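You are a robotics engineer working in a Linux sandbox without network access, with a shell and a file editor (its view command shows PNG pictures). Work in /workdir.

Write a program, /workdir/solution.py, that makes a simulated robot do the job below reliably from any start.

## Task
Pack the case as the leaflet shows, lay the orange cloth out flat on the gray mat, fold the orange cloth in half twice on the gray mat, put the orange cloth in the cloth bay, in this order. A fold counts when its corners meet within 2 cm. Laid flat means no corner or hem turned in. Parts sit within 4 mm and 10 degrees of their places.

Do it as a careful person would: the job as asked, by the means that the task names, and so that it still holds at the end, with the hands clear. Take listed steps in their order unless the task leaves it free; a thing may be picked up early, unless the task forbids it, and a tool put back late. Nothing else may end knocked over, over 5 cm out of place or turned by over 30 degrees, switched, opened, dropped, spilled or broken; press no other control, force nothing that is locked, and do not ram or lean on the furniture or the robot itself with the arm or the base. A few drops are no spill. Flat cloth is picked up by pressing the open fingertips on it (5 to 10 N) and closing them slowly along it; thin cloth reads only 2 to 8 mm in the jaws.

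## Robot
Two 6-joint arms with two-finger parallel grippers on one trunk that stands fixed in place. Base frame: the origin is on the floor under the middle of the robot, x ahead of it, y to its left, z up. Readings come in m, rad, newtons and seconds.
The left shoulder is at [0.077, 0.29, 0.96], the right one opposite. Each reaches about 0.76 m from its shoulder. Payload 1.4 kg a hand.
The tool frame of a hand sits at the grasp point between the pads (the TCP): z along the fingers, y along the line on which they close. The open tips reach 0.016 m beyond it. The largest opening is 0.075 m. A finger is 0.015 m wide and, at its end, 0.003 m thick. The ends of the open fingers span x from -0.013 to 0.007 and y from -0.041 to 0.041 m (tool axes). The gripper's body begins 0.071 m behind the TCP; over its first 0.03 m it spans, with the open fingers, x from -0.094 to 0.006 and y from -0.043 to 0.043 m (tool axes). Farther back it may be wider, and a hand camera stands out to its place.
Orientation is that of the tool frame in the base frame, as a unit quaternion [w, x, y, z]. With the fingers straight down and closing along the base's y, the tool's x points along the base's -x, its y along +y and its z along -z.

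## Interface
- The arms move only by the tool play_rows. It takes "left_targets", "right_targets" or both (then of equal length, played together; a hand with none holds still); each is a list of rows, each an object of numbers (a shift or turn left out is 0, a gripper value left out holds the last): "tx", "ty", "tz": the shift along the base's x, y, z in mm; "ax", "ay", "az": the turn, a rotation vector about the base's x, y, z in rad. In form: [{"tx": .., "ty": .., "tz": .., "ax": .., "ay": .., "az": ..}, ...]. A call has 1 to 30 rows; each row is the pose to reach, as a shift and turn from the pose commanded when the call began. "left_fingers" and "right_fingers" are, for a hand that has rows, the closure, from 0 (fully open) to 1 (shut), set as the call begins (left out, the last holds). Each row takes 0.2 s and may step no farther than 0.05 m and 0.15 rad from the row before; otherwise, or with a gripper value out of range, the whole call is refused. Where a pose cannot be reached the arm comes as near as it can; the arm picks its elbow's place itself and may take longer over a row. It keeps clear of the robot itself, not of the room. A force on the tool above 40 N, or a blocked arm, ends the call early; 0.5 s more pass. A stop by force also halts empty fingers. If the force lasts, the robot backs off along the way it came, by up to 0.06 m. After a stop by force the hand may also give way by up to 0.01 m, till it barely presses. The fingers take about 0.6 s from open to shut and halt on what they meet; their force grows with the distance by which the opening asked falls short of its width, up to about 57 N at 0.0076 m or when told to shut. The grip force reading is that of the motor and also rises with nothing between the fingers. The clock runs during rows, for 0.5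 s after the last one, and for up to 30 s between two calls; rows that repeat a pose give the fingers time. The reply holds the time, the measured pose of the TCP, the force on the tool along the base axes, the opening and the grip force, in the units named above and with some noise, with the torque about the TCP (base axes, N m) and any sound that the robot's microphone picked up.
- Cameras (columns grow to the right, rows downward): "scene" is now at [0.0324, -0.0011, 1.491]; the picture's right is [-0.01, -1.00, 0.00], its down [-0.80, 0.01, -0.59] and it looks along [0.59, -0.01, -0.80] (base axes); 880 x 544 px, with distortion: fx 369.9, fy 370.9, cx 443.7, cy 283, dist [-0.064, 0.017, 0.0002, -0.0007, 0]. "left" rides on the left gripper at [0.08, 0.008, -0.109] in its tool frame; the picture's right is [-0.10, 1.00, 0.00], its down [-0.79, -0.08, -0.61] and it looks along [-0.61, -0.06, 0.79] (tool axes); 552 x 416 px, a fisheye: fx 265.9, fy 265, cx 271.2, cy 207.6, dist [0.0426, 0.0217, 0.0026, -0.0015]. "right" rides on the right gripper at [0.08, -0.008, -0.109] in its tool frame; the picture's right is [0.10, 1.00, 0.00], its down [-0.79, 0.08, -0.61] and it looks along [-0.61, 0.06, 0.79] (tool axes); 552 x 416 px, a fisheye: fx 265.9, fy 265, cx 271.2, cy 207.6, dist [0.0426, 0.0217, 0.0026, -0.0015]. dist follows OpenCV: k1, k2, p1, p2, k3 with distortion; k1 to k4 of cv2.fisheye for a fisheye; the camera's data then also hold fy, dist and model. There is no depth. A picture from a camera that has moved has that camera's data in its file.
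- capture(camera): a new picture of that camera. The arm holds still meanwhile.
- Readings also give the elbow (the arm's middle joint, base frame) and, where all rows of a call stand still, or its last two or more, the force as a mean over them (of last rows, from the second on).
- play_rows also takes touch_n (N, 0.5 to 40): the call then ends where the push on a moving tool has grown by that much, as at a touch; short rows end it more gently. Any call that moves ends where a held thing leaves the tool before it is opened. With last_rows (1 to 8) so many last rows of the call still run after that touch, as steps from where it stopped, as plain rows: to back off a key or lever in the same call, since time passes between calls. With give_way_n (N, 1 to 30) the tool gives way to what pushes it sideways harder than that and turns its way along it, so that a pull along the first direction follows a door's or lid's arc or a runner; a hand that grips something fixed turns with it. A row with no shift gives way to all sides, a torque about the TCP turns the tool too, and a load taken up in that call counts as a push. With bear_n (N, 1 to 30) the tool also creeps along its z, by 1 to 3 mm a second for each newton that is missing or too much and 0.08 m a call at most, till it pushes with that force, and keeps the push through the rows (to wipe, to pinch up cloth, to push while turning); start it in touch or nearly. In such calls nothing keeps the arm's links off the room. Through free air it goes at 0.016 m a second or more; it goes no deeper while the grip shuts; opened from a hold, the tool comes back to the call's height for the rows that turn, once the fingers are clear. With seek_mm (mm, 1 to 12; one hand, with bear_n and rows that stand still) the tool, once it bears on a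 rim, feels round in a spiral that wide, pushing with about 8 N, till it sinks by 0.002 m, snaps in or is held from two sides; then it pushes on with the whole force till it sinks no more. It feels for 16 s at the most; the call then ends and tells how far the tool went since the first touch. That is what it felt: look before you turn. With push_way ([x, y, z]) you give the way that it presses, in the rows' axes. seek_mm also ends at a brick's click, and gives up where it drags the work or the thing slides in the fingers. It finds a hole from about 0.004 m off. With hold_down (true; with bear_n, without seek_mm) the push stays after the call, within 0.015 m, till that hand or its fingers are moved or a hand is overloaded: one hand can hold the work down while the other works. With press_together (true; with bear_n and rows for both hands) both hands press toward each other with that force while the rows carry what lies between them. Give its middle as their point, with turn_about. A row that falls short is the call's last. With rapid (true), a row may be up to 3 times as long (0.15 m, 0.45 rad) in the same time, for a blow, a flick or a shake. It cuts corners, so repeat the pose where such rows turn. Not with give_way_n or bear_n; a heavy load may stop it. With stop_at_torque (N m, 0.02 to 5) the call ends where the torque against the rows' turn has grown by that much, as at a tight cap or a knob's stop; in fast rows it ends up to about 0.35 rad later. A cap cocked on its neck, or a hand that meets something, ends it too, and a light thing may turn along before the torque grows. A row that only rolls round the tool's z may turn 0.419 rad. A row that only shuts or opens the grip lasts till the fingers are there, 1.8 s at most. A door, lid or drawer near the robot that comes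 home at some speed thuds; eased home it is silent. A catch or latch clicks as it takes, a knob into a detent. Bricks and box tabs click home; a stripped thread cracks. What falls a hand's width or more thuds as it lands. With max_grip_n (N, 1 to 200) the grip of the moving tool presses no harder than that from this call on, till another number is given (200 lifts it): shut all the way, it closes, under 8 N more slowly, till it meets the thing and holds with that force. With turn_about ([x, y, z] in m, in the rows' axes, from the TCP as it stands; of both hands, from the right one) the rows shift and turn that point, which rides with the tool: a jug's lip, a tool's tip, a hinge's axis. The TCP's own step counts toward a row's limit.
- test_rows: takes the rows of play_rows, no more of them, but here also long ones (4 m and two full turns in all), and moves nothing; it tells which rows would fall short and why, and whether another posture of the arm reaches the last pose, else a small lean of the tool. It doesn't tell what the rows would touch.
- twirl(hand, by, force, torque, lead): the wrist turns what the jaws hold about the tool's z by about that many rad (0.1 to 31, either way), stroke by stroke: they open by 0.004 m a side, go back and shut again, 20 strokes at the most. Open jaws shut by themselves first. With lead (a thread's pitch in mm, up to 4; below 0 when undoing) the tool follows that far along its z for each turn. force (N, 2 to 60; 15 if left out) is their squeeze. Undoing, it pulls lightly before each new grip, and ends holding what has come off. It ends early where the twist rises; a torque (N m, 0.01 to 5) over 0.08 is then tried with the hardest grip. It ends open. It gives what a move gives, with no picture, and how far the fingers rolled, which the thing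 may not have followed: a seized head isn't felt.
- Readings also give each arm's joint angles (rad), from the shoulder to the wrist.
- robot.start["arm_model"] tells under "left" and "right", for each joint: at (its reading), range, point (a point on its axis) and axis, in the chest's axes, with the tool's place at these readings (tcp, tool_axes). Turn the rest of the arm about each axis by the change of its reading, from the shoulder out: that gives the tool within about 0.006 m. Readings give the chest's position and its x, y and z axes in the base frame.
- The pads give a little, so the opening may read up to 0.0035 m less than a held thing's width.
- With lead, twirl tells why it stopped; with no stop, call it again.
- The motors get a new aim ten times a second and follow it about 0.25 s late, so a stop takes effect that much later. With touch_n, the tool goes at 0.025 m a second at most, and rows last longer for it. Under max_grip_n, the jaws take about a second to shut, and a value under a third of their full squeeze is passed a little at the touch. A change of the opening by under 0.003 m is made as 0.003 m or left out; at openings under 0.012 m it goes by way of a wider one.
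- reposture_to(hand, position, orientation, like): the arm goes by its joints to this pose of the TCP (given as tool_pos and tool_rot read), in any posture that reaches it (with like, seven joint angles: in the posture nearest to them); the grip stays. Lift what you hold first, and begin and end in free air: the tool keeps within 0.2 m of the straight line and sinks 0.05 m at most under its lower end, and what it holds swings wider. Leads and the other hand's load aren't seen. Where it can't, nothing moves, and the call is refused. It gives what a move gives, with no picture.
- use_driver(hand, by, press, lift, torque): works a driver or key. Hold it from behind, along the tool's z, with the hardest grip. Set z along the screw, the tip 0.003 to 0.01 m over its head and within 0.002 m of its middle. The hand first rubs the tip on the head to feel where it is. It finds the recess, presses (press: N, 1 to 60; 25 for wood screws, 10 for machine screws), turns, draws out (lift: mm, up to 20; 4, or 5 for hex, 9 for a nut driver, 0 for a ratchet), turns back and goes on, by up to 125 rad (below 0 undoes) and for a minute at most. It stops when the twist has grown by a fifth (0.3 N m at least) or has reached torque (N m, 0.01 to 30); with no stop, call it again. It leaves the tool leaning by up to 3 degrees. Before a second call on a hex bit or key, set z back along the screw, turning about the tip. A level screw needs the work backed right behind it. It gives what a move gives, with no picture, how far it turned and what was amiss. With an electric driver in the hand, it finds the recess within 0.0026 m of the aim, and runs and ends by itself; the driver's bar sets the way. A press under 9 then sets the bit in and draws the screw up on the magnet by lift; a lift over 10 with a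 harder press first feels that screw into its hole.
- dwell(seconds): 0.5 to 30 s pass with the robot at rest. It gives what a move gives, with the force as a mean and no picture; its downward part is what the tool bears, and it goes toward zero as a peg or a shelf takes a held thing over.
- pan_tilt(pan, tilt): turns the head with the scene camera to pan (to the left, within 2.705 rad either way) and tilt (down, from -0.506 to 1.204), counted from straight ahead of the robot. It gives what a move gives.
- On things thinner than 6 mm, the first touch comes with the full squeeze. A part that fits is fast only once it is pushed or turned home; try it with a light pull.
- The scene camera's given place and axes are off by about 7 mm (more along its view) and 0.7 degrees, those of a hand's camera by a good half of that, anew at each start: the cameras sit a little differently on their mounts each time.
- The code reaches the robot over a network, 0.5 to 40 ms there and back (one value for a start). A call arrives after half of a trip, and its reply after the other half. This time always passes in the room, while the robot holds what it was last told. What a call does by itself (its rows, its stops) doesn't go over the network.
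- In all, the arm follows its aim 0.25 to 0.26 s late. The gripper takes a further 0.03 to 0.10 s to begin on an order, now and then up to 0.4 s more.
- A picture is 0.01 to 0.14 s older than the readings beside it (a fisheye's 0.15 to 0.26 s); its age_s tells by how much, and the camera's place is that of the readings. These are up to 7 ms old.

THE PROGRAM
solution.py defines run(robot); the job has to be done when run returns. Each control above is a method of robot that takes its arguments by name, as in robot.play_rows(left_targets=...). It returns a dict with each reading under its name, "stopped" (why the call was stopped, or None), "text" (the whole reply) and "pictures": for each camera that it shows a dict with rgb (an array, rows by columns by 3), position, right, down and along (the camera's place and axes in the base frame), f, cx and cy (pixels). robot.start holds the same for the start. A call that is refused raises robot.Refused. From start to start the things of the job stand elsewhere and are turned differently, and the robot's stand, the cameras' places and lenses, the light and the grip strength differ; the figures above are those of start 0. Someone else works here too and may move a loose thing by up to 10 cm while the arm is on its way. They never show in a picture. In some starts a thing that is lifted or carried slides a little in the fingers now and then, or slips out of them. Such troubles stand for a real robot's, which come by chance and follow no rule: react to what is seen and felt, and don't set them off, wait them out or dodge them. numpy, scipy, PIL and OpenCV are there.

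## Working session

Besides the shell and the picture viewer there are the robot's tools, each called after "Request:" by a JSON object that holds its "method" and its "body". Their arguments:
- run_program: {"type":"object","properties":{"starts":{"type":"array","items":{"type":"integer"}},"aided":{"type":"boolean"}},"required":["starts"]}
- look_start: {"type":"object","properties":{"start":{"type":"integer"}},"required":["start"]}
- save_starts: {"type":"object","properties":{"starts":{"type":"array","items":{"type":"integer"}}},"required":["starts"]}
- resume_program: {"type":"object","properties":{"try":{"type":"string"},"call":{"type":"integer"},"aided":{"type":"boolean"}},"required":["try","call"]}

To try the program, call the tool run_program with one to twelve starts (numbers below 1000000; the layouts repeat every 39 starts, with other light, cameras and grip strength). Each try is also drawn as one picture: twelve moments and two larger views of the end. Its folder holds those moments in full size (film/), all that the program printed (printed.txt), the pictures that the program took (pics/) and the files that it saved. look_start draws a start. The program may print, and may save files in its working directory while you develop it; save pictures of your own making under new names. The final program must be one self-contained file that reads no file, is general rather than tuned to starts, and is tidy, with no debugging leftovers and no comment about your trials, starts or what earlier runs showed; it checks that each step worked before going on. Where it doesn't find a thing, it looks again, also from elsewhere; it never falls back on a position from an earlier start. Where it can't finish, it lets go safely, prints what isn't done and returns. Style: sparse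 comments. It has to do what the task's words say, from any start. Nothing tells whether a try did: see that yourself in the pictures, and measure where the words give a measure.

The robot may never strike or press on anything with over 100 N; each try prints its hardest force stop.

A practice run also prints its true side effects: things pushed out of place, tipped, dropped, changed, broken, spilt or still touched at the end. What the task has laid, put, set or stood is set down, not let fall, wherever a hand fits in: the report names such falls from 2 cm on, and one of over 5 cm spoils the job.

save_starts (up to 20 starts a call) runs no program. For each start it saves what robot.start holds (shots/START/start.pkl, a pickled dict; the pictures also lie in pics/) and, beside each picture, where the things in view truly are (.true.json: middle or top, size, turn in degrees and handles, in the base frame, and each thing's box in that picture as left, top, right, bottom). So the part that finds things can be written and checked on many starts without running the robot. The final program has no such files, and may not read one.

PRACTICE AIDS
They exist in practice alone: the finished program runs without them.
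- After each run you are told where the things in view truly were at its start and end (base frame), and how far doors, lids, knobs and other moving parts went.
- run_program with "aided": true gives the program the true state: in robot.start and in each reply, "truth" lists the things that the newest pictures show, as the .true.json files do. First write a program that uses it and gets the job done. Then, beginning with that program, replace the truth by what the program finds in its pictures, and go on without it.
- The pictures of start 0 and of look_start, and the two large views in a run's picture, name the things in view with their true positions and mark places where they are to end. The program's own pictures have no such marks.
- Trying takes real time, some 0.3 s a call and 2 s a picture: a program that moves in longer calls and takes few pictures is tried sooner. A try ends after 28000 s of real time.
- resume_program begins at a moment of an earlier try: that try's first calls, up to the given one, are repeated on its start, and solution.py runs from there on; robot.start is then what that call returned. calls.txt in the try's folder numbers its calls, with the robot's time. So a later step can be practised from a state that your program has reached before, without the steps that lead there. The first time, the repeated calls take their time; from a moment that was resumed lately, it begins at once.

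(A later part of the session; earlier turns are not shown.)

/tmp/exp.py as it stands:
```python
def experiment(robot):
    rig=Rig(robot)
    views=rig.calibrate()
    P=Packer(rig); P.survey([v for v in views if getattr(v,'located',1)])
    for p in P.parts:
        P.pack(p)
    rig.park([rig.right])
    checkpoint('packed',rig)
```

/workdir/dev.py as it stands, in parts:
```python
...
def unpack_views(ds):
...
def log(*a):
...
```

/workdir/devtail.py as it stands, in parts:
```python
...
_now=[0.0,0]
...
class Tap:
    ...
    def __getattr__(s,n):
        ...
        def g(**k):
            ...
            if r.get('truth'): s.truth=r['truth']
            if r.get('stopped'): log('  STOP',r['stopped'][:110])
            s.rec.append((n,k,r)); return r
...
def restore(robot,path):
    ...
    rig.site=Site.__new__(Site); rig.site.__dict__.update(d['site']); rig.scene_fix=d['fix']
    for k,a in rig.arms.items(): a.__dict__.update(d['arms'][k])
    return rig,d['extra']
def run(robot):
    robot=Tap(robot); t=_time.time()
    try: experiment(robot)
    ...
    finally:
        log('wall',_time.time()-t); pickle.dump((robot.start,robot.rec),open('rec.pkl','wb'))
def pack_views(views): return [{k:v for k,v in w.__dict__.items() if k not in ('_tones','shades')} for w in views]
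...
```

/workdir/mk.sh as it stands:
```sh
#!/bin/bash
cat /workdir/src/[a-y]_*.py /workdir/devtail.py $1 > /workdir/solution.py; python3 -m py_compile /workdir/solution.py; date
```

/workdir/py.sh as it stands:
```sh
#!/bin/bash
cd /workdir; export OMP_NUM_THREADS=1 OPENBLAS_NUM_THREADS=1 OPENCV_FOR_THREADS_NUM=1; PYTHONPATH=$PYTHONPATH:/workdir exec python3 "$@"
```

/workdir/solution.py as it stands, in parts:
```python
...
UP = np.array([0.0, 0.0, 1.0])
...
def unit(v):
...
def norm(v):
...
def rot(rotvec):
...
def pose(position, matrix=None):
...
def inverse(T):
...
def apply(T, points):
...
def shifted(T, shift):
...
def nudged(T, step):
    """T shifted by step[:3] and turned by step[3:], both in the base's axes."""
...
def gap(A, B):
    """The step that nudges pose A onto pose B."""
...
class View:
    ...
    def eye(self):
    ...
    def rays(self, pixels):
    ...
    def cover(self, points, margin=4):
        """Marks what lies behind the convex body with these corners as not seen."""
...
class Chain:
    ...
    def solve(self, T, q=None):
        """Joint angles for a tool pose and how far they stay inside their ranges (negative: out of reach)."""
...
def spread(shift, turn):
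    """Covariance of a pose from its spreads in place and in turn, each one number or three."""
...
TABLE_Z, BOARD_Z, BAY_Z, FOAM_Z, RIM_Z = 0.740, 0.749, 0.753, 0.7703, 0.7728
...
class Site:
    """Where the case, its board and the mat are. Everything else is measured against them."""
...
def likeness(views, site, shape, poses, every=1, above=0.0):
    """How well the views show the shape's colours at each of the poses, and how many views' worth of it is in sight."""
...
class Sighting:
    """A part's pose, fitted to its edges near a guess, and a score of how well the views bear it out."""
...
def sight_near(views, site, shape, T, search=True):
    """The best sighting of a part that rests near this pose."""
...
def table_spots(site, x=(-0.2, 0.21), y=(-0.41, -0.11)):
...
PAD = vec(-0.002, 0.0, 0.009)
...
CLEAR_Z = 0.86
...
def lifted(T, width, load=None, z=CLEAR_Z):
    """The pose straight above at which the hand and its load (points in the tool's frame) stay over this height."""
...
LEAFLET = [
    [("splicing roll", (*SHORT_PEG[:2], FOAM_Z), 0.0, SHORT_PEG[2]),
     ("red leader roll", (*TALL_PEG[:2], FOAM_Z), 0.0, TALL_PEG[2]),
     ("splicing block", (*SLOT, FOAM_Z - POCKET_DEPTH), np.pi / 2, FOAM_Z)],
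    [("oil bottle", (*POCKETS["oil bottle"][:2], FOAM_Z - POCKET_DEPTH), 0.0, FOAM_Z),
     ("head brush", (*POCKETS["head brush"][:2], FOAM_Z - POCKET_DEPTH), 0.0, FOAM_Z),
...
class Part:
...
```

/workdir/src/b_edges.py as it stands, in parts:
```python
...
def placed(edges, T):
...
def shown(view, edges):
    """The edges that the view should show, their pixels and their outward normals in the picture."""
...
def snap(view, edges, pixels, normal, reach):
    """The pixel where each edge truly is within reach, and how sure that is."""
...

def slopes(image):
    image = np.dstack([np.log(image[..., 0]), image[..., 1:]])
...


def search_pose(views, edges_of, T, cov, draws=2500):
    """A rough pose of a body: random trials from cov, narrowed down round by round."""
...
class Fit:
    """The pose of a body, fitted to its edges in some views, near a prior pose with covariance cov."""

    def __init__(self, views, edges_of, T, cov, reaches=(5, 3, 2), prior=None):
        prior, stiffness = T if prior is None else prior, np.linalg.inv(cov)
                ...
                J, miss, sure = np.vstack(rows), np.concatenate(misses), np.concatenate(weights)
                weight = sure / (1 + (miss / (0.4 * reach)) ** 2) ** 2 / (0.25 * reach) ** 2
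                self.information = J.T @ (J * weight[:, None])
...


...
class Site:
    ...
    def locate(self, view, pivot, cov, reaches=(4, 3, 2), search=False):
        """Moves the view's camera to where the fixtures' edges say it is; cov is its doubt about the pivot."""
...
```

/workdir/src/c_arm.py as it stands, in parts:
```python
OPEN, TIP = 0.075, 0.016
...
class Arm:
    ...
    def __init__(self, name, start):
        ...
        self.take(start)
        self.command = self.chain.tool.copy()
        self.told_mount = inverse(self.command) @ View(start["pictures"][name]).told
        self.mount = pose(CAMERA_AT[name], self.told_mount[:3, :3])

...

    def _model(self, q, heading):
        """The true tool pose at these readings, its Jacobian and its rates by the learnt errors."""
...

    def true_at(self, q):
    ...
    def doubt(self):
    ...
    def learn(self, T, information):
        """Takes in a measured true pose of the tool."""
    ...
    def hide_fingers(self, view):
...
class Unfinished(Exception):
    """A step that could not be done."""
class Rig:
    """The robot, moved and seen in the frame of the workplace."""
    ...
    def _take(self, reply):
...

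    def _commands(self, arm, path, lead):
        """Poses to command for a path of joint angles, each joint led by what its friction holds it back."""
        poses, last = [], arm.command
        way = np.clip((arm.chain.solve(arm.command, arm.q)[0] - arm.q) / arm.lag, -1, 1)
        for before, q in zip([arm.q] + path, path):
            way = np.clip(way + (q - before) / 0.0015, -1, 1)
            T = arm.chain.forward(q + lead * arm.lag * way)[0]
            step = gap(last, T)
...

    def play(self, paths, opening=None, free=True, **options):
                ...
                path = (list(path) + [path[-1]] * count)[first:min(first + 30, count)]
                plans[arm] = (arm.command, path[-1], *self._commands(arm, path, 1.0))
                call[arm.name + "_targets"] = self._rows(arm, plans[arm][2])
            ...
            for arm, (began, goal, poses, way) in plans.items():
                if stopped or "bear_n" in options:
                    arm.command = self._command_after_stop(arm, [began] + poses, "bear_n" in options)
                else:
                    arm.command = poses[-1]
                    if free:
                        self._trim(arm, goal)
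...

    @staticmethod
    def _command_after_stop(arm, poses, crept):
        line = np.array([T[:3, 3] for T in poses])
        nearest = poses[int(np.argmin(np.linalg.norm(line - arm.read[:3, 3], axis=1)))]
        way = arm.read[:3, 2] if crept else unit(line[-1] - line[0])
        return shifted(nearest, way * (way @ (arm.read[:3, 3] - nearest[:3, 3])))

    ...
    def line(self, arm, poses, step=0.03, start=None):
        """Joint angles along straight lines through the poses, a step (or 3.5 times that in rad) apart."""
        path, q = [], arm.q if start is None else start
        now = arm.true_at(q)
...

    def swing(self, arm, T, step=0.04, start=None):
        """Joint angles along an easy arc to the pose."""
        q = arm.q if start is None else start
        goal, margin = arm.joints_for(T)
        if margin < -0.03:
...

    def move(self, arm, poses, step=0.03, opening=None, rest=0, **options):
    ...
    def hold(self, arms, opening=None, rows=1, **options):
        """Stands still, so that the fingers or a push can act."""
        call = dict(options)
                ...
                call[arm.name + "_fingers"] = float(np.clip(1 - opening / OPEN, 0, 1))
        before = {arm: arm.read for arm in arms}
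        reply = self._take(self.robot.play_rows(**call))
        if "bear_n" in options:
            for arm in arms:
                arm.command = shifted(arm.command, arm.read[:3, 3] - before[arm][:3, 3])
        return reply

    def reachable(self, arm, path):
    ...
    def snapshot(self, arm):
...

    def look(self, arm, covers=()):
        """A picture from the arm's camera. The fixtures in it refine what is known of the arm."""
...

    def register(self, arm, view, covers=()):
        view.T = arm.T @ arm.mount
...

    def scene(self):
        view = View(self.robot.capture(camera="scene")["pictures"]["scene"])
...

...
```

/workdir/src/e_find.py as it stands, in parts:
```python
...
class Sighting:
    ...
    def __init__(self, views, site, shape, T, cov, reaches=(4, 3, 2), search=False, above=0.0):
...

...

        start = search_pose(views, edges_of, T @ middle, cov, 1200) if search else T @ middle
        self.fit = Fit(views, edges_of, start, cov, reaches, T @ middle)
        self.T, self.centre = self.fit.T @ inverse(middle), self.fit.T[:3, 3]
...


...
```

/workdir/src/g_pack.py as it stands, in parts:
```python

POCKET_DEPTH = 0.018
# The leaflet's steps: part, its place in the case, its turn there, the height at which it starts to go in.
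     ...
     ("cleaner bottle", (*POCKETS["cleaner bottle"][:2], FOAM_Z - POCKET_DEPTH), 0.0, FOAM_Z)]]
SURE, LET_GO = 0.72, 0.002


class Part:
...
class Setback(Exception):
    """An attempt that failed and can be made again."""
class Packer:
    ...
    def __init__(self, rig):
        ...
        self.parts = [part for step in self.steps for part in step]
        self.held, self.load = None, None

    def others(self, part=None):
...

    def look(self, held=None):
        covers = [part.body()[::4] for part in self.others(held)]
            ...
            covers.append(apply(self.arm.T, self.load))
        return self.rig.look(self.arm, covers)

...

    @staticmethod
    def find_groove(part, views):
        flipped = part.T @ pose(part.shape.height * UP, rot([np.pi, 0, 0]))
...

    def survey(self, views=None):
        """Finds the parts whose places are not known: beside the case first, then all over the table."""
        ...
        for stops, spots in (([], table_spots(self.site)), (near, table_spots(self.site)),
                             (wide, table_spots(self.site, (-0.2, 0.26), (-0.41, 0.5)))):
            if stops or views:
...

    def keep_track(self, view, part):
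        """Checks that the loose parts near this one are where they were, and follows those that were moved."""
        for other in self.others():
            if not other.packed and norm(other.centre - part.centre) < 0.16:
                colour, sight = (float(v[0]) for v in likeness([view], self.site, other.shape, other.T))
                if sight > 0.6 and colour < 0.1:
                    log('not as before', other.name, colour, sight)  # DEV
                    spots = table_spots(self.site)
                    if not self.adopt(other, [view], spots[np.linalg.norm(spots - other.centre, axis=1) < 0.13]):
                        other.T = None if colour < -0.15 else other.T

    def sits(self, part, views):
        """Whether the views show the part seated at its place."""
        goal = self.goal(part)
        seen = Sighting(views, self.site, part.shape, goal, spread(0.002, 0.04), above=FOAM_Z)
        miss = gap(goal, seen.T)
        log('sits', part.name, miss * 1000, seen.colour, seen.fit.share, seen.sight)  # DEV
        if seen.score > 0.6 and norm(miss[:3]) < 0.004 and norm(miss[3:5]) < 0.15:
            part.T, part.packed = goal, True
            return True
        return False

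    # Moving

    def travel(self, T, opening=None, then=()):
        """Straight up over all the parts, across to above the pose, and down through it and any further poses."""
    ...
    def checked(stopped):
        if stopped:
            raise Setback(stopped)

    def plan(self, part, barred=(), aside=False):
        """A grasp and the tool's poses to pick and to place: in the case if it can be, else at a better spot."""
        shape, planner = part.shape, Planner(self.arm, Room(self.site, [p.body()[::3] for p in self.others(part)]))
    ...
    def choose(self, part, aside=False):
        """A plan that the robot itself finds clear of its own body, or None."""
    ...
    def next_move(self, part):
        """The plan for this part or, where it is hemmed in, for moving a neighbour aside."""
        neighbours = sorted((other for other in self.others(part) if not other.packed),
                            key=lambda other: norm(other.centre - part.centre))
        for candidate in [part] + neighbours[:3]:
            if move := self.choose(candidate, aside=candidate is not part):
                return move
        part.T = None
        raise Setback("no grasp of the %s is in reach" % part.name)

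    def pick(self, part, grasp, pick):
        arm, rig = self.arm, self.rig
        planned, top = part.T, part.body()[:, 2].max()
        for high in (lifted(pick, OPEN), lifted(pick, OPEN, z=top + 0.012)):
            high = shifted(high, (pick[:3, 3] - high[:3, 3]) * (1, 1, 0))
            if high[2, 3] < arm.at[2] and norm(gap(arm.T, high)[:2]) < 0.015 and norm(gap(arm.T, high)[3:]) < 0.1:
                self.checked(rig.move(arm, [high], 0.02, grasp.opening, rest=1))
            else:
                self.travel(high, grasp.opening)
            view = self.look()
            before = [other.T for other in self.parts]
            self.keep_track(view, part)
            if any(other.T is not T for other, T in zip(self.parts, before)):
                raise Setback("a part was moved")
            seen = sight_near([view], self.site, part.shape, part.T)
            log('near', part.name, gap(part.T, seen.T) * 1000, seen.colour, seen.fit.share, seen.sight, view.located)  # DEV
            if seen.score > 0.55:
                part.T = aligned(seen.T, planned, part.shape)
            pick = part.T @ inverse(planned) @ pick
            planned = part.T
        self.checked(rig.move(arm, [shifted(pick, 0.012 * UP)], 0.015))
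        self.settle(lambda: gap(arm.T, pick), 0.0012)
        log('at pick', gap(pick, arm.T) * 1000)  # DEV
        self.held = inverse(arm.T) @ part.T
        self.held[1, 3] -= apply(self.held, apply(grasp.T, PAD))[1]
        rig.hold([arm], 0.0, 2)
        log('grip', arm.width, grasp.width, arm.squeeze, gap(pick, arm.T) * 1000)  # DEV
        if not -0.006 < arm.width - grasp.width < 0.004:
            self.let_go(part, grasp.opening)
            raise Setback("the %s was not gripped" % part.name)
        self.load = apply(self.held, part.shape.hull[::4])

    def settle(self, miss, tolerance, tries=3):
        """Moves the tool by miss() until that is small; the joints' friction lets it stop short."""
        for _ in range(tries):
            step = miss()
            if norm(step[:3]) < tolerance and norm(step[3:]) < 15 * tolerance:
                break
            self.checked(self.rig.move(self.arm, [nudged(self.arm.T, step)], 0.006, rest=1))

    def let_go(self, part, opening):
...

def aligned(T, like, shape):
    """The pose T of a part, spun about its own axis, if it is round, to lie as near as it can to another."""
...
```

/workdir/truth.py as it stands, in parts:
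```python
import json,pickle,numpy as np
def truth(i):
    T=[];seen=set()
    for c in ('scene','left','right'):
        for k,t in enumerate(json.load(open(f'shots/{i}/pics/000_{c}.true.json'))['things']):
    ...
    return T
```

```bash
cd /workdir && grep wall runs/010*/log.txt; grep -v " sits .* -0\.[5-9]" runs/010_start0/log.txt | grep "^\[" | cut -c1-220 | sed -n 9,28p; grep -v " sits .* -0\.[5-9]" runs/010_start35/log.txt | grep "^\[" | cut -c1-220 | sed -n 23,36p
```

```text
runs/010_start0/log.txt:[323 565s] wall 979.1032
runs/010_start35/log.txt:[369 620s] wall 998.0975
runs/010_start4/log.txt:[271 395s] wall 638.4988
[26 49s] plan splicing roll 0.1771 [[0.311, -0.529, 0.76, 0.0, -0.773], [0.329, -0.178, 0.793, 0.0, 1.307]] blocked 0
[28 82s] near splicing roll [ -0.5535  -0.2954  -0.1856  -0.1524  -0.3506 -24.0646] 0.7185 0.5829 1.0000 True
[30 84s] near splicing roll [-0.8507 -0.1278  0.2516 -0.959  -0.7517 85.6573] 0.6234 0.3754 1.0000 True
[34 89s] at pick [-2.1971  1.7719 -0.177   7.8417  6.4164  2.592 ]
[35 90s] grip 0.0384 0.0400 57.0000 [-2.7773  2.1813 -0.1581  9.6986 10.3127  6.3043]
[37 95s] held splicing roll [ -1.3055   0.1644   1.2754   3.2876 -23.2447   0.1527] 0.2989 0.5453 | [ -2.3692   0.165    2.6138   2.3509 -50.2072   0.3372] 0.3172 0.6343 True
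[37 95s] miss [ -1.4749  -0.2772 -14.8231  -0.7887  45.3799   0.    ]
[42 99s] held splicing roll [ 0.0369  0.032  -0.2545  0.5273 -7.6889  0.1082] 0.2892 0.4797 | [  0.5962  -0.032    1.2705  -5.2327 146.7889   0.8766] 0.3141 0.4000 True
[42 99s] miss [-0.6745 -0.6049 -0.127   2.0733  9.1209  0.    ]
[43 100s] before push [ 0.332   0.0949 -3.1724 -2.7761 -1.09    0.    ]
[44 102s] pushed [ 0.374  -0.4732 -5.3118 -1.3898  2.4521  0.    ] [-2.9 -2.4  7.1]
[45 119s] sought [-0.0053 -0.3442 -4.906   6.6412 -2.2077 -0.    ] [-0.16 -0.41  8.36] time: 118.9
[47 120s] held splicing roll [ -0.3484   0.006    0.0236   1.3109 -37.1569   0.4366] 0.2960 0.6961 | [ -0.3244  -0.0175  -0.0688   4.53   -43.7687   1.1518] 0.2981 0.7021 True
[47 120s] miss [-1.8354 -1.9771 -7.4681  8.1562 34.4585  0.    ]
[52 125s] held splicing roll [ 0.0087 -0.0064  0.1274  1.0176  0.0373  0.3657] 0.3153 0.5636 | [-0.1171  0.0315  0.2317  3.7317 -3.0138  0.8834] 0.3159 0.6296 True
[52 125s] miss [ 1.0621 -1.0828  0.8524  4.7332 -4.568  -0.    ]
[56 129s] before push [ 0.4841 -0.1265 -1.9875  2.27   -1.863  -0.    ]
[57 130s] pushed [-1.3938 -0.2587 -3.9605 -1.3199  8.2911  0.    ] [0.  0.6 1.6]
[58 148s] sought [ -2.1406  -0.8733   7.7876  -4.659  -21.393   -0.    ] [-0.17  0.06  8.12] time: 148.1
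[59 149s] down [ -2.5491  -0.8798   1.1037  -4.8611 -31.4726  -0.    ] [-5.   0.4 -0.3]
[53 111s] near red leader roll [  0.4068  -1.3985  -1.1994  -2.2689  -1.8947 103.8566] 0.7161 0.5119 1.0000 True
[55 113s] near red leader roll [  0.0841   0.4801  -0.0551  -0.5771   1.1239 -23.3643] 0.6568 0.5357 1.0000 False
[57 116s] at pick [-0.1341 -0.6134  0.8536  1.4862 -1.3313 -3.5357]
[58 117s] grip 0.0465 0.0480 51.1000 [-0.4118  0.2165 -0.6191  1.3227 -1.3436 -1.8506]
[60 122s] held red leader roll [ -1.328    0.0568   0.4397   1.9445 -26.7689  -1.0321] 0.2633 0.4688 | [ -2.2172   0.1354   1.0738 -11.4901   4.5352   3.276 ] 0.2809 0.5238 True
[60 122s] miss [ -0.6547  -2.7488 -14.6646 -27.9783  10.4626  -0.    ]
[65 127s] held red leader roll [ -1.1202   0.0197   1.1453  -8.0787 -14.9125   3.9044] 0.2710 0.5625 | [ -1.6136   0.1217   1.6997 -10.2038 -23.8363   2.5623] 0.2705 0.4615 True
[65 127s] miss [ -0.8105  -0.7345   0.5358 -15.9078  -0.2946  -0.    ]
[68 130s] before push [-0.285  -0.2402 -2.9494 -3.1739 -0.7891 -0.    ]
[69 131s] pushed [-0.2278 -0.3144 -5.3231 -0.315   2.1213  0.    ] [ 1.  -1.1  6.2]
[70 148s] sought [ -0.0715   0.9555  -4.5984 -16.8616  32.9308   0.    ] [-0.25 -0.31  8.39] time: 147.8
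[72 149s] held red leader roll [-0.4129  0.0091  0.488  -6.4779 -4.8703  2.8467] 0.2674 0.5938 | [  0.0328   0.1301  -2.282  -17.1161 -64.8349   1.9748] 0.2153 0.4762 True
[72 149s] miss [  7.2686   6.0633  -9.5849 -26.2284  30.2091   0.    ]
[77 154s] held red leader roll [-0.0389  0.018   0.05   -5.6432 -3.0648  2.4499] 0.2692 0.6531 | [  0.0853   0.0336  -0.1243 -13.8271   0.1181   3.7122] 0.2700 0.6686 True
```

```bash
cd /workdir && cp solution.py /tmp/sol_010.py && ls runs/010_start4 && cat > /tmp/replay.py <<'E'
import sys,pickle,os,numpy as np
run=os.path.abspath(sys.argv[1]); src=open(sys.argv[2]).read(); os.makedirs('/tmp/rp',exist_ok=True); os.chdir('/tmp/rp')
G={'__name__':'x'}; exec(compile(src,'sol','exec'),G)
start,rec=pickle.load(open(run+'/rec.pkl','rb'))
class R:
    Refused=KeyError
    def __init__(s): s.start=start; s.i=0
    def __getattr__(s,n):
        def g(**k):
            r=rec[s.i]; s.i+=1; assert r[0]==n,(r[0],n,s.i); return r[2]
        return g
V={}; old=G['Rig'].look
def look(self,arm,*a,**k):
    v=old(self,arm,*a,**k); V[G['_now'][1]]=G['pack_views']([v])[0]; V['site']=self.site.__dict__; return v
G['Rig'].look=look
G['run'](R()); pickle.dump(V,open(run+'/views.pkl','wb')); print(len(V))
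E
(time python3 /tmp/replay.py runs/010_start4 /tmp/sol_010.py) 2>&1 | tail -5
```

```text
calls.txt
cp_packed.pkl
film
film.png
log.txt
pics
printed.txt
rec.pkl
solution.py
49

real	0m53.747s
user	1m8.423s
sys	0m1.138s
```

```bash
cd /workdir && cat /tmp/det.py; python3 - <<'E'
import pickle
s,rec=pickle.load(open('runs/010_start4/rec.pkl','rb'))
print(rec[200][2]['stopped'])
E
```

```text
from dev import *
import sys
for s in [int(a) for a in sys.argv[1:]] or STARTS:
    site,views,d=load_cp(glob.glob(f'runs/*_start{s}/cp_cal.pkl')[-1])
    views=[v for v in views if getattr(v,'located',1)]
    P=true_parts(s,site); spots=table_spots(site); t=time.time(); out=[]
    for n,sh in SHAPES.items():
        S=seek(views,site,sh,spots); b=S[0]; c,yaw,tilt=P[n]
        e=(b.centre-c)*1000; tl=np.degrees(np.arccos(np.clip(b.T[2,2],-1,1)))
        other=[x for x in S[1:] if norm(x.centre-b.centre)>.015 or x.T[:3,2]@b.T[:3,2]<.7]
        if n=='splicing block': out.append('groove %s %s'%(sh.grooved(views,b.T),sh.grooved(views,b.T@pose(.03*UP,rot([np.pi,0,0])))))
        if '-v' in os.environ.get('V','') or norm(e)>3 or abs(tl-tilt)>5 or b.score<.9 or (other and b.score-other[0].score<.25): out.append('%s%s %.1f,%.1f t%d/%d c%.2f e%.2f n%.1f 2nd %.2f'%('!!' if norm(e)>3 or abs(tl-tilt)>5 else '',n[:3]+n.split()[-1][0],norm(e[:2]),e[2],tl,tilt,b.colour,b.fit.share,b.sight,b.score-other[0].score if other else 9))
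    print(s,'%.0fs'%(time.time()-t),' | '.join(out),flush=True)
stopped in row 2 (right hand): it sank and bears again, or is held from two sides; the commanded pose is now the measured one
```

```bash
cd /workdir && python3 - <<'E'
import pickle,glob,re,collections
C=collections.Counter()
for f in glob.glob('runs/00[1-7]*/rec.pkl'):
    try: s,rec=pickle.load(open(f,'rb'))
    except Exception as e: print(f,e); continue
    for r in rec:
        if len(r)==3 and isinstance(r[2],dict):
            if r[2].get('stopped'): C[re.sub(r'[-\d.]+','#',r[2]['stopped'])]+=1
            if 'bear_n' in r[1]: C['BEAR '+re.sub(r'[-\d.]+','#',' | '.join(l for l in r[2]['text'].split('\n') if not re.match(r'(left|right|time|chest|head)',l)))]+=1
for k,v in C.items(): print(v,k)
E
python3 - <<'E'
import re
p='/workdir/src/b_edges.py'; s=open(p).read()
s=s.replace('''    """The pose of a body, fitted to its edges in some views, near a prior pose with covariance cov."""

    def __init__(self, views, edges_of, T, cov, reaches=(5, 3, 2), prior=None):''','''    """The pose of a body, fitted to its edges in some views, near a prior pose with covariance cov."""

    def __init__(self, views, edges_of, T, cov, reaches=(5, 3, 2), prior=None, trust=1.0):''')
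s=s.replace("weight = sure / (1 +","weight = trust * sure / (1 +")
open(p,'w').write(s)
p='/workdir/src/e_find.py'; s=open(p).read()
s=s.replace("self.fit = Fit(views, edges_of, start, cov, reaches, T @ middle)","self.fit = Fit(views, edges_of, start, cov, reaches, T @ middle, 0.06)")
open(p,'w').write(s)
E
cd /workdir; (./py.sh /tmp/det.py 0 4 7 8 11 14 > /tmp/d1.txt & ./py.sh /tmp/det.py 1 19 25 32 33 35 > /tmp/d2.txt; wait); cat /tmp/d1.txt /tmp/d2.txt
```

```text
2 BEAR 
0 20s groove 0.4367103576660156 None
4 17s groove 0.5426278114318848 None
7 22s groove 0.34021902084350586 None
8 17s groove 0.5198712348937988 None
11 26s groove 0.48544979095458984 None
14 26s groove 0.35126829147338867 None | swat 0.6,-0.0 t91/89 c0.91 e0.62 n4.9 2nd 0.15
1 25s groove 0.508962869644165 None | swat 0.3,-0.5 t91/90 c0.90 e0.62 n4.5 2nd 0.13
19 20s groove 0.42212390899658203 None
25 20s groove 0.42504262924194336 None
32 29s groove 0.49961042404174805 None | heab 1.0,-0.0 t0/0 c0.50 e0.37 n4.0 2nd 0.47 | swat 0.6,-1.7 t91/90 c0.84 e0.63 n2.1 2nd 0.12
33 18s groove -0.07791924476623535 None | splb 1.5,-0.1 t90/90 c0.87 e0.50 n2.3 2nd 0.22
35 19s groove 0.5229511260986328 None
```

```bash
cd /workdir && (python3 /tmp/replay.py runs/010_start35 runs/010_start35/solution.py >/dev/null & python3 /tmp/replay.py runs/010_start0 runs/010_start0/solution.py > /dev/null; wait); cat > /tmp/sit.py <<'E'
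from dev import *
import re
for run in ('runs/010_start4','runs/010_start35','runs/010_start0'):
    V=pickle.load(open(run+'/views.pkl','rb')); site=Site.__new__(Site); site.__dict__.update(V['site'])
    parts={r[0]:Part(*r) for st in LEAFLET for r in st}; last=None
    L=[l for l in open(run+'/log.txt') if l[0]=='[']
    for a,b in zip(L,L[1:]):
        if '] down' in a and '] sits' in b:
            n=int(b[1:].split()[0]); name=re.search(r'sits (.*?) \[',b).group(1); v=unpack_views([V[n]]); p=parts[name]
            out=[]
            for dz in np.arange(-2,8)*.0025:
                goal=shifted(site.poses['case']@p.place,dz*UP)
                s=Sighting(v,site,p.shape,goal,spread((.0004,.0004,.001),(.02,.02,.02)),(3,2),above=FOAM_Z)
                out.append('%+.1f:%.2f/%.2f'%(1000*(dz+gap(goal,s.T)[2]),s.colour,s.fit.share))
            print(run[-7:],n,name[:10],' '.join(out))
E
./py.sh /tmp/sit.py
```

```text
_start4 57 splicing r -5.0:0.55/0.09 -2.2:0.61/0.30 -0.2:0.66/0.48 +2.4:0.61/0.22 +4.9:0.50/0.12 +7.7:0.38/0.12 +10.0:0.30/0.10 +12.5:0.13/0.08 +15.0:0.10/0.13 +17.5:0.09/0.09
_start4 89 red leader -4.9:0.36/0.18 -2.3:0.37/0.40 -0.1:0.47/0.19 +2.3:0.49/0.32 +4.9:0.45/0.19 +7.5:0.36/0.20 +9.9:0.31/0.12 +12.5:0.18/0.07 +15.1:0.13/0.27 +17.3:0.03/0.16
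_start4 117 splicing b -4.9:0.33/0.62 -2.3:0.34/0.67 -0.1:0.33/0.74 +2.5:0.30/0.72 +4.9:0.23/0.68 +7.4:0.22/0.61 +9.9:0.26/0.57 +12.4:0.26/0.40 +14.9:0.19/0.31 +17.4:0.09/0.22
_start4 144 oil bottle -4.9:0.58/0.27 -2.4:0.62/0.42 +0.0:0.62/0.54 +2.2:0.49/0.27 +5.0:0.35/0.14 +7.5:0.24/0.14 +9.9:0.17/0.21 +12.5:0.08/0.14 +15.1:-0.04/0.15 +17.5:-0.11/0.12
_start4 177 head brush -4.9:0.76/0.36 -2.3:0.75/0.52 -0.2:0.75/0.42 +2.5:0.67/0.30 +5.0:0.58/0.24 +7.5:0.54/0.22 +10.0:0.50/0.26 +12.5:0.44/0.19 +15.0:0.40/0.20 +17.5:0.24/0.14
_start4 206 green lead -5.0:0.71/0.24 -2.6:0.73/0.39 -0.1:0.69/0.40 +2.5:0.57/0.31 +4.8:0.53/0.27 +7.4:0.39/0.19 +9.9:0.28/0.15 +12.5:0.14/0.15 +15.2:0.03/0.21 +17.4:-0.01/0.17
_start4 244 swab tube -4.8:0.70/0.26 -2.4:0.71/0.45 -0.3:0.70/0.35 +2.5:0.63/0.15 +5.0:0.61/0.18 +7.5:0.58/0.17 +10.0:0.48/0.15 +12.5:0.36/0.16 +15.0:0.34/0.16 +17.5:0.26/0.16
_start4 270 cleaner bo -4.9:0.19/0.24 -2.5:0.24/0.26 +0.0:0.27/0.27 +2.5:0.34/0.36 +5.0:0.34/0.48 +7.3:0.29/0.43 +9.9:0.26/0.29 +12.5:0.17/0.30 +14.9:0.08/0.29 +17.6:0.06/0.35
start35 49 splicing r -4.9:0.66/0.25 -2.1:0.71/0.60 -0.3:0.70/0.60 +2.3:0.62/0.35 +4.9:0.49/0.20 +7.5:0.34/0.21 +10.0:0.25/0.21 +12.6:0.14/0.30 +14.9:0.02/0.37 +17.3:-0.09/0.21
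start35 158 red leader -5.0:0.35/0.33 -2.5:0.36/0.38 +0.0:0.38/0.41 +2.5:0.38/0.50 +5.0:0.37/0.46 +7.4:0.36/0.52 +10.0:0.33/0.39 +12.5:0.29/0.37 +15.0:0.26/0.36 +17.5:0.26/0.30
start35 184 splicing b -5.1:0.40/0.64 -2.3:0.44/0.61 +0.3:0.40/0.33 +2.3:0.36/0.28 +5.0:0.28/0.21 +7.5:0.21/0.19 +10.0:0.08/0.20 +12.5:0.00/0.17 +15.0:-0.09/0.15 +17.5:-0.12/0.14
start35 220 oil bottle -5.0:0.60/0.19 -2.4:0.65/0.41 -0.0:0.66/0.46 +2.3:0.57/0.24 +5.1:0.40/0.22 +7.4:0.30/0.20 +10.0:0.18/0.09 +12.5:0.06/0.12 +15.0:0.01/0.10 +17.5:-0.05/0.12
start35 288 head brush -5.0:0.70/0.18 -2.4:0.74/0.38 -0.1:0.71/0.24 +2.5:0.58/0.08 +5.1:0.53/0.14 +7.5:0.46/0.25 +10.0:0.36/0.20 +12.5:0.17/0.12 +15.0:0.05/0.13 +17.5:0.04/0.18
start35 310 green lead -4.9:0.61/0.23 -2.4:0.63/0.37 -0.2:0.68/0.33 +2.5:0.65/0.40 +5.0:0.56/0.30 +7.4:0.50/0.26 +10.0:0.37/0.27 +12.5:0.33/0.23 +15.1:0.23/0.17 +17.5:0.13/0.26
start35 336 swab tube -5.1:0.58/0.20 -2.5:0.64/0.15 +0.3:0.71/0.38 +2.8:0.70/0.29 +4.8:0.64/0.24 +7.4:0.55/0.17 +10.0:0.41/0.15 +12.4:0.34/0.17 +15.0:0.28/0.17 +17.5:0.27/0.16
start35 368 cleaner bo -5.0:0.43/0.28 -2.5:0.47/0.45 +0.0:0.47/0.41 +2.4:0.41/0.36 +4.9:0.35/0.28 +7.5:0.33/0.27 +10.0:0.30/0.22 +12.6:0.24/0.21 +15.0:0.13/0.19 +17.5:0.08/0.19
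_start0 63 splicing r -4.9:0.59/0.47 -2.5:0.63/0.54 -0.0:0.63/0.57 +2.4:0.58/0.45 +4.9:0.49/0.36 +7.5:0.43/0.29 +10.0:0.34/0.30 +12.5:0.21/0.25 +15.0:0.08/0.33 +17.5:-0.02/0.33
_start0 102 red leader -4.9:0.24/0.21 -2.4:0.33/0.40 -0.0:0.35/0.25 +2.4:0.32/0.43 +4.9:0.33/0.25 +7.5:0.27/0.20 +10.0:0.18/0.14 +12.5:0.15/0.15 +15.0:0.07/0.18 +17.5:-0.04/0.20
```

```bash
cd /workdir && python3 - <<'E'
import re
def sub(s,a,b):
    assert s.count(a)==1,(s.count(a),a); return s.replace(a,b)
p='src/c_arm.py'; s=open(p).read()
s=sub(s,'''        self.command = self.chain.tool.copy()
''','''        self.command, self.aimed, self.way = self.chain.tool.copy(), self.q, np.zeros(6)
''')
s=sub(s,'''    def _model(self, q, heading):''','''    def rest_at(self, command):
        """Goes on from where the arm stands, after a move that did not end where it was aimed."""
        self.command, self.aimed = command, self.q
        self.way = np.clip((self.chain.solve(command, self.q)[0] - self.q) / self.lag, -1, 1)

    def _model(self, q, heading):''')
s=sub(s,'''    def _commands(self, arm, path, lead):''','''    @staticmethod
    def _commands(arm, path):''')
s=sub(s,'''        poses, last = [], arm.command
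        way = np.clip((arm.chain.solve(arm.command, arm.q)[0] - arm.q) / arm.lag, -1, 1)
        for before, q in zip([arm.q] + path, path):''','''        poses, last, way = [], arm.command, arm.way
        for before, q in zip([arm.aimed] + path, path):''')
s=sub(s,"q + lead * arm.lag * way","q + arm.lag * way")
s=sub(s,"*self._commands(arm, path, 1.0))","*self._commands(arm, path))")
s=sub(s,'''                if stopped or "bear_n" in options:
                    arm.command = self._command_after_stop(arm, [began] + poses, "bear_n" in options)
                else:
                    arm.command = poses[-1]
''','''                if stopped:
                    arm.rest_at(arm.read if "measured" in stopped else self._command_at_stop(arm, [began] + poses))
                else:
                    arm.command, arm.aimed, arm.way = poses[-1], goal, way
''')
s=sub(s,"def _command_after_stop(arm, poses, crept):","def _command_at_stop(arm, poses):")
s=sub(s,"way = arm.read[:3, 2] if crept else unit(line[-1] - line[0])","way = unit(line[-1] - line[0])")
s=sub(s,"path, q = [], arm.q if start is None else start","path, q = [], arm.aimed if start is None else start")
s=sub(s,"        q = arm.q if start is None else start\n","        q = arm.aimed if start is None else start\n")
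s=sub(s,'''        """Stands still, so that the fingers or a push can act."""''','''        """Stands still, so that the fingers can act."""''')
s=sub(s,'''        before = {arm: arm.read for arm in arms}
        reply = self._take(self.robot.play_rows(**call))
        if "bear_n" in options:
            for arm in arms:
                arm.command = shifted(arm.command, arm.read[:3, 3] - before[arm][:3, 3])
        return reply
''','''        return self._take(self.robot.play_rows(**call))

    def line_up(self, arm, T, tolerance, tries=4):
        """Comes down onto a pose by the same short way each time, aiming off by what it missed the time before."""
        aim, aside = T, 0.002 * unit(np.cross(UP, T[:3, 3] - arm.base))
        for _ in range(tries):
            top = shifted(aim, aside + 0.007 * UP)
            stopped = self.move(arm, [top, top, shifted(aim, 0.004 * UP), aim], 0.02, rest=1, free=False)
            miss = gap(arm.T, T)
            log('   line up', miss * 1000)  # DEV
            if stopped or norm(miss[:3] * (1, 1, 0.5)) < tolerance:
                break
            aim = nudged(aim, 0.85 * miss)
        return stopped
''')
s=sub(s,'''    def register(self, arm, view, covers=()):''','''    def look_pressing(self, arm, covers=()):
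        """The same while the arm bends under a load: the picture alone tells where the tool is."""
        view = self.snapshot(arm)
        view.T = arm.T @ arm.mount
        with arm.own_view(view, covers):
            view.located = self.site.locate(view, arm.at, spread(0.003, 0.012), search=True).good
        return view

    def register(self, arm, view, covers=()):''')
a=s.index("    def look(self, arm, covers=()):"); b=s.index("    def scene(self):")
s=s[:a]+'''    def look(self, arm, covers=(), pressing=False):
        """A picture from the arm's camera. The fixtures in it refine what is known of the arm, unless a load bends it."""
        return self.register(arm, self.snapshot(arm), covers, pressing)

    def register(self, arm, view, covers=(), pressing=False):
        view.T = arm.T @ arm.mount
        arm.hide_fingers(view)
        open_view = view.blind
        for body in covers:
            view.cover(body)
        cov = 2 * arm.doubt() + (spread(0.003, 0.012) if pressing else spread(0.0007, 0.003))
        vague = np.sqrt(np.trace(cov[3:, 3:])) > 0.014
        fit = self.site.locate(view, arm.at, cov, search=vague)
        if not fit.good and not vague:
            fit = self.site.locate(view, arm.at, 9 * cov, search=True)
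        if fit.good and not pressing:
            arm.learn(view.T @ inverse(arm.mount), fit.information / 2)
            view.T = arm.T @ arm.mount
        view.tool, view.blind, view.located = view.T @ inverse(arm.mount), open_view, fit.good
        return view

'''+s[b:]
open(p,'w').write(s)

p='src/b_edges.py'; s=open(p).read()
s=sub(s,'''def slopes(image):''','''def traced(view, edges):
    """The edges that the view shows clearly, each moved to just where it shows."""
    edges, pixels, normal = shown(view, edges)
    found, sure = snap(view, edges, pixels, normal, 2)
    points = view.eye + view.rays(found) * np.linalg.norm(edges[:, :3] - view.eye, axis=1, keepdims=True)
    return np.c_[points, edges[:, 3:]][sure > 0.5]


def slopes(image):''')
open(p,'w').write(s)

p='src/g_pack.py'; s=open(p).read()
s=sub(s,"POCKET_DEPTH = 0.018","POCKET_DEPTH = 0.0173")
s=sub(s,"SURE, LET_GO = 0.72, 0.002","SURE, LET_GO = 0.72, 0.002\n# Where to aim beside a part's place, try after try, in mm along the tool's x and y.\nTRIES = ((0, 0), (0, 0), (1.4, 0), (-1.4, 0), (0, 1.2), (0, -1.2), (2.6, 0), (-2.6, 0))")
s=sub(s,"        self.held, self.load = None, None\n","        self.held, self.load, self.outline = None, None, None\n")
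s=sub(s,'''    def look(self, held=None):''','''    def look(self, held=None, pressing=False):''')
s=sub(s,"return self.rig.look(self.arm, covers)","return self.rig.look(self.arm, covers, pressing)")
s=sub(s,"(wide, table_spots(self.site, (-0.2, 0.26), (-0.41, 0.5)))):","(wide, np.vstack([table_spots(self.site), table_spots(self.site, (-0.2, 0.16), (-0.11, 0.5))]))):")
a=s.index("    def keep_track("); b=s.index("    # Moving")
s=s[:a]+'''    def keep_track(self, view, part):
        """Forgets the places of the loose parts near this one that are no longer where they were."""
        for other in self.others():
            if not other.packed and norm(other.centre - part.centre) < 0.14:
                colour, sight = (float(v[0]) for v in likeness([view], self.site, other.shape, other.T))
                if sight > 0.8 and colour < 0.0:
                    seen = sight_near([view], self.site, other.shape, other.T)
                    log('not as before', other.name, colour, sight, seen.colour, seen.fit.share, (seen.centre - other.centre) * 1000)  # DEV
                    if seen.fit.share < 0.45 or norm(seen.centre - other.centre) > 0.005:
                        other.T = None

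    def sits(self, part, views):
        """Whether the views show the part at its place."""
        goal = self.goal(part)
        seen = Sighting(views, self.site, part.shape, goal, spread(0.0012, 0.03), above=FOAM_Z)
        log('sits', part.name, gap(goal, seen.T) * 1000, seen.colour, seen.fit.share, seen.sight) if seen.score > 0 else 0  # DEV
        if seen.score > 0.5:
            part.T, part.packed = goal, True
        return seen.score > 0.5

'''+s[b:]
s=sub(s,'''        neighbours = sorted((other for other in self.others(part) if not other.packed),
                            key=lambda other: norm(other.centre - part.centre))
        for candidate in [part] + neighbours[:3]:
            if move := self.choose(candidate, aside=candidate is not part):
                return move
''','''        for other in sorted(self.others(), key=lambda other: norm(other.centre - part.centre)):
            if not other.packed and norm(other.centre - part.centre) < 0.13:
                if move := self.choose(other, aside=other is not part):
                    return move
''')
a=s.index("    def pick(self"); b=s.index("def aligned(")
s=s[:a]+'''    def pick(self, part, grasp, pick):
        arm, rig = self.arm, self.rig
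        top = part.body()[:, 2].max()
        for height in (CLEAR_Z, top + 0.012):
            high = lifted(pick, OPEN, z=height)
            if height < CLEAR_Z:
                self.checked(rig.move(arm, [high], 0.02, rest=1))
            else:
                self.travel(high, grasp.opening)
            view, known = self.look(), len(self.others())
            self.keep_track(view, part)
            if len(self.others()) < known:
                raise Setback("a part was moved")
            seen = sight_near([view], self.site, part.shape, part.T)
            log('near', part.name, (seen.centre - part.centre) * 1000, seen.colour, seen.fit.share, seen.sight, view.located)  # DEV
            if seen.score > 0.55:
                T = aligned(seen.T, part.T, part.shape)
                part.T, pick = T, T @ inverse(part.T) @ pick
        self.checked(rig.line_up(arm, pick, 0.0014))
        rig.hold([arm], 0.0, 2)
        log('grip', arm.width, grasp.width, arm.squeeze, gap(pick, arm.T) * 1000)  # DEV
        if not -0.006 < arm.width - grasp.width < 0.004:
            self.let_go(part, grasp.opening)
            raise Setback("the %s was not gripped" % part.name)
        held = inverse(arm.T) @ part.T
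        self.keep(part, shifted(held, (0, -apply(held, apply(grasp.T, PAD))[1], 0)))
        self.anchor(part, self.look(part), part.T[2, 3])

    def keep(self, part, held):
        self.held, self.load = held, apply(held, part.shape.hull[::4])

    def anchor(self, part, view, z):
        """Learns how the part sits in the fingers, from a picture in which it rests at a known height."""
        T = view.tool @ self.held
        seen = Sighting([view], self.site, part.shape, shifted(T, (z - T[2, 3]) * UP),
                        spread((0.002, 0.002, 0.0002), (0.003, 0.003, 0.02)))
        log('anchor', part.name, gap(self.held, inverse(view.tool) @ seen.T) * 1000, seen.colour, seen.fit.share, view.located)  # DEV
        self.keep(part, inverse(view.tool) @ seen.T)
        self.outline = placed(traced(view, part.shape.edges(seen.T, view)), inverse(seen.T))

    def watch(self, part, grasp, pressing=False):
        """Looks whether the part has slid in the fingers since; returns the view."""
        if self.arm.width < grasp.width - 0.007:
            self.let_go(part, OPEN)
            raise Setback("the %s slipped out" % part.name)
        view = self.look(part, pressing)
        T, axes = view.tool @ self.held, np.kron(np.eye(2), view.tool[:3, :3])
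        cov = axes @ spread((0.006, 0.0005, 0.007), (0.01, 0.15, 0.02)) @ axes.T

        def edges_of(P, _):
            return placed(self.outline, P)

        still = Fit([view], edges_of, T, 1e-6 * cov, (2,))
        log('   still', still.share, len(self.outline), view.located)  # DEV
        if still.share < 0.7:
            slid = Fit([view], edges_of, search_pose([view], edges_of, T, cov), cov, (4, 3, 2), T, 0.3)
            log('   slid?', slid.share, gap(self.held, inverse(view.tool) @ slid.T) * 1000)  # DEV
            if slid.share > still.share + 0.2:
                self.keep(part, inverse(view.tool) @ slid.T)
        return view

    def let_go(self, part, opening):
        self.rig.hold([self.arm], opening, 2)
        self.load, part.T = None, None
        self.rig.move(self.arm, [shifted(self.arm.T, 0.015 * UP)], 0.008, free=False)
        self.rig.move(self.arm, [lifted(self.arm.T, opening)], 0.025)

    def tool_for(self, part, T, z):
        """The tool's pose that holds the part at this pose, raised or lowered to this height."""
        T = aligned(T, self.arm.T @ self.held, part.shape)
        return shifted(T, (z - T[2, 3]) * UP) @ inverse(self.held)

    def sink(self, depth, rock=0.0):
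        """Goes straight on down, rocking the part about its middle if asked."""
        arm = self.arm
        low, pivot = shifted(arm.true_at(arm.aimed), -depth * UP), pose(arm.at - 0.025 * UP)
        turns = [(rock * np.cos(a), rock * np.sin(a), 0) for a in np.arange(9) * np.pi / 2] if rock else []
        self.checked(self.rig.move(arm, [low] + [pivot @ pose(np.zeros(3), rot(turn)) @ inverse(pivot) @ low
                                                 for turn in turns] + [low], 0.004, rest=1, free=False))

    def enter(self, part, grasp, goal, may_anchor):
        """One try at the mouth of the part's place; tells whether the part went in."""
        arm, rig = self.arm, self.rig
        for _ in range(3):
            self.checked(rig.line_up(arm, self.tool_for(part, goal, part.mouth + 0.003), 0.0005))
            self.watch(part, grasp)
            miss = gap(arm.T, self.tool_for(part, goal, part.mouth + 0.003))
            log('miss', miss * 1000)  # DEV
            if norm(miss[:2]) < 0.0007:
                break
        self.sink(0.012 - miss[2])
        log('pushed', gap(arm.T, self.tool_for(part, goal, part.mouth - 0.009)) * 1000, arm.force)  # DEV
        if (arm.T @ self.held)[2, 3] < part.mouth - 0.0075:
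            return True
        view = self.watch(part, grasp, pressing=True)
        depth = part.mouth - (view.tool @ self.held)[2, 3]
        log('depth', depth * 1000, gap(view.tool, self.tool_for(part, goal, part.mouth)) * 1000)  # DEV
        if depth < 0.0035 and view.located and may_anchor:
            self.anchor(part, view, part.mouth)
        return depth >= 0.0035

    def seat(self, part, grasp, goal):
        """Lowers the entered part to the bottom; tells whether it got there."""
        arm = self.arm
        self.sink((arm.true_at(arm.aimed) @ self.held)[2, 3] - goal[2, 3])
        for rock in (0.0, 0.03, 0.06):
            if rock:
                self.sink(0.003, rock)
            height = (self.watch(part, grasp, pressing=True).tool @ self.held)[2, 3] - goal[2, 3]
            log('down', height * 1000, ((arm.T @ self.held)[2, 3] - goal[2, 3]) * 1000, arm.force)  # DEV
            if height < 0.003:
                return True
        return False

    def insert(self, part, grasp, goal):
        arm = self.arm
        self.travel(shifted(goal, (part.mouth + 0.014 - goal[2, 3]) * UP) @ inverse(self.held))
        self.watch(part, grasp)
        for k, (x, y) in enumerate(TRIES):
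            aim = shifted(goal, (x * unit(np.cross(arm.T[:3, 1], UP)) + y * arm.T[:3, 1]) / 1000)
            if self.enter(part, grasp, aim, k == 0) and self.seat(part, grasp, goal):
                self.let_go(part, grasp.letting_go)
                if not self.sits(part, [self.look()]):
                    raise Setback("the %s is not at its place" % part.name)
                return
            self.checked(self.rig.move(arm, [self.tool_for(part, aim, part.mouth + 0.008)], 0.008, free=False))
        raise Setback("the %s does not go in" % part.name)

    def set_down(self, part, grasp, T):
        self.travel(shifted(T, 0.016 * UP) @ inverse(self.held))
        self.watch(part, grasp)
        self.checked(self.rig.line_up(self.arm, self.tool_for(part, T, T[2, 3] + 0.003), 0.002))
        self.sink((self.arm.T @ self.held)[2, 3] - T[2, 3] + 0.001)
        self.let_go(part, grasp.opening)
        part.T = T

    def carry(self, part, grasp, pick, place):
        """Takes the part to its place in the case or to another spot; after a setback, back to where it stood."""
        self.pick(part, grasp, pick)
        target, origin = place @ inverse(grasp.T), self.arm.T @ self.held
        try:
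            if norm((target - self.goal(part))[:3, 3]) < 2 * LET_GO:
                self.insert(part, grasp, shifted(target, -LET_GO * UP))
            else:
                self.set_down(part, grasp, target)
        finally:
            if self.load is not None:
                self.set_down(part, grasp, origin)

    def pack(self, part):
        for _ in range(9):
            try:
                if any(other.T is None for other in self.parts):
                    self.survey()
                if part.packed:
                    return
                if part.T is None:
                    raise Unfinished("the %s was not found" % part.name)
                self.carry(*self.next_move(part))
            except Setback as setback:
                log('SETBACK', setback)  # DEV
                print("Trying again:", setback)
                if self.load is not None:
                    raise Unfinished("a part could not be set down") from setback
        if not part.packed:
            raise Unfinished("the %s is not packed" % part.name)


'''+s[b:]
open(p,'w').write(s)

p='devtail.py'; s=open(p).read()
s=sub(s,"log('  STOP',r['stopped'][:110])","log('  STOP',r['stopped'][:250])")
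s=sub(s,'''def run(robot):''','''_V={}; _look=Rig.look; _scene=Rig.scene
def _keep(rig,v):
    _V[_now[1]]=pack_views([v])[0]; _V['site']=rig.site.__dict__; return v
Rig.look=lambda self,*a,**k:_keep(self,_look(self,*a,**k))
Rig.scene=lambda self,*a,**k:_keep(self,_scene(self,*a,**k))
def run(robot):''')
s=sub(s,"pickle.dump((robot.start,robot.rec),open('rec.pkl','wb'))","pickle.dump((robot.start,robot.rec),open('rec.pkl','wb')); pickle.dump(_V,open('views.pkl','wb'))")
s=sub(s,"    for k,a in rig.arms.items(): a.__dict__.update(d['arms'][k])\n","    for k,a in rig.arms.items():\n        a.__dict__.update(d['arms'][k])\n        if 'aimed' not in d['arms'][k]: a.rest_at(a.command)\n")
open(p,'w').write(s)
E
./mk.sh /tmp/exp.py; python3 -m pyflakes solution.py 2>&1 | head; df -h /workdir | tail -1; du -sh runs
```

```text
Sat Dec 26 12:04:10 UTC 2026
python3.13: No module named pyflakes
/dev/vda        252G  2.7G   79G   4% /
1.1G	runs
```

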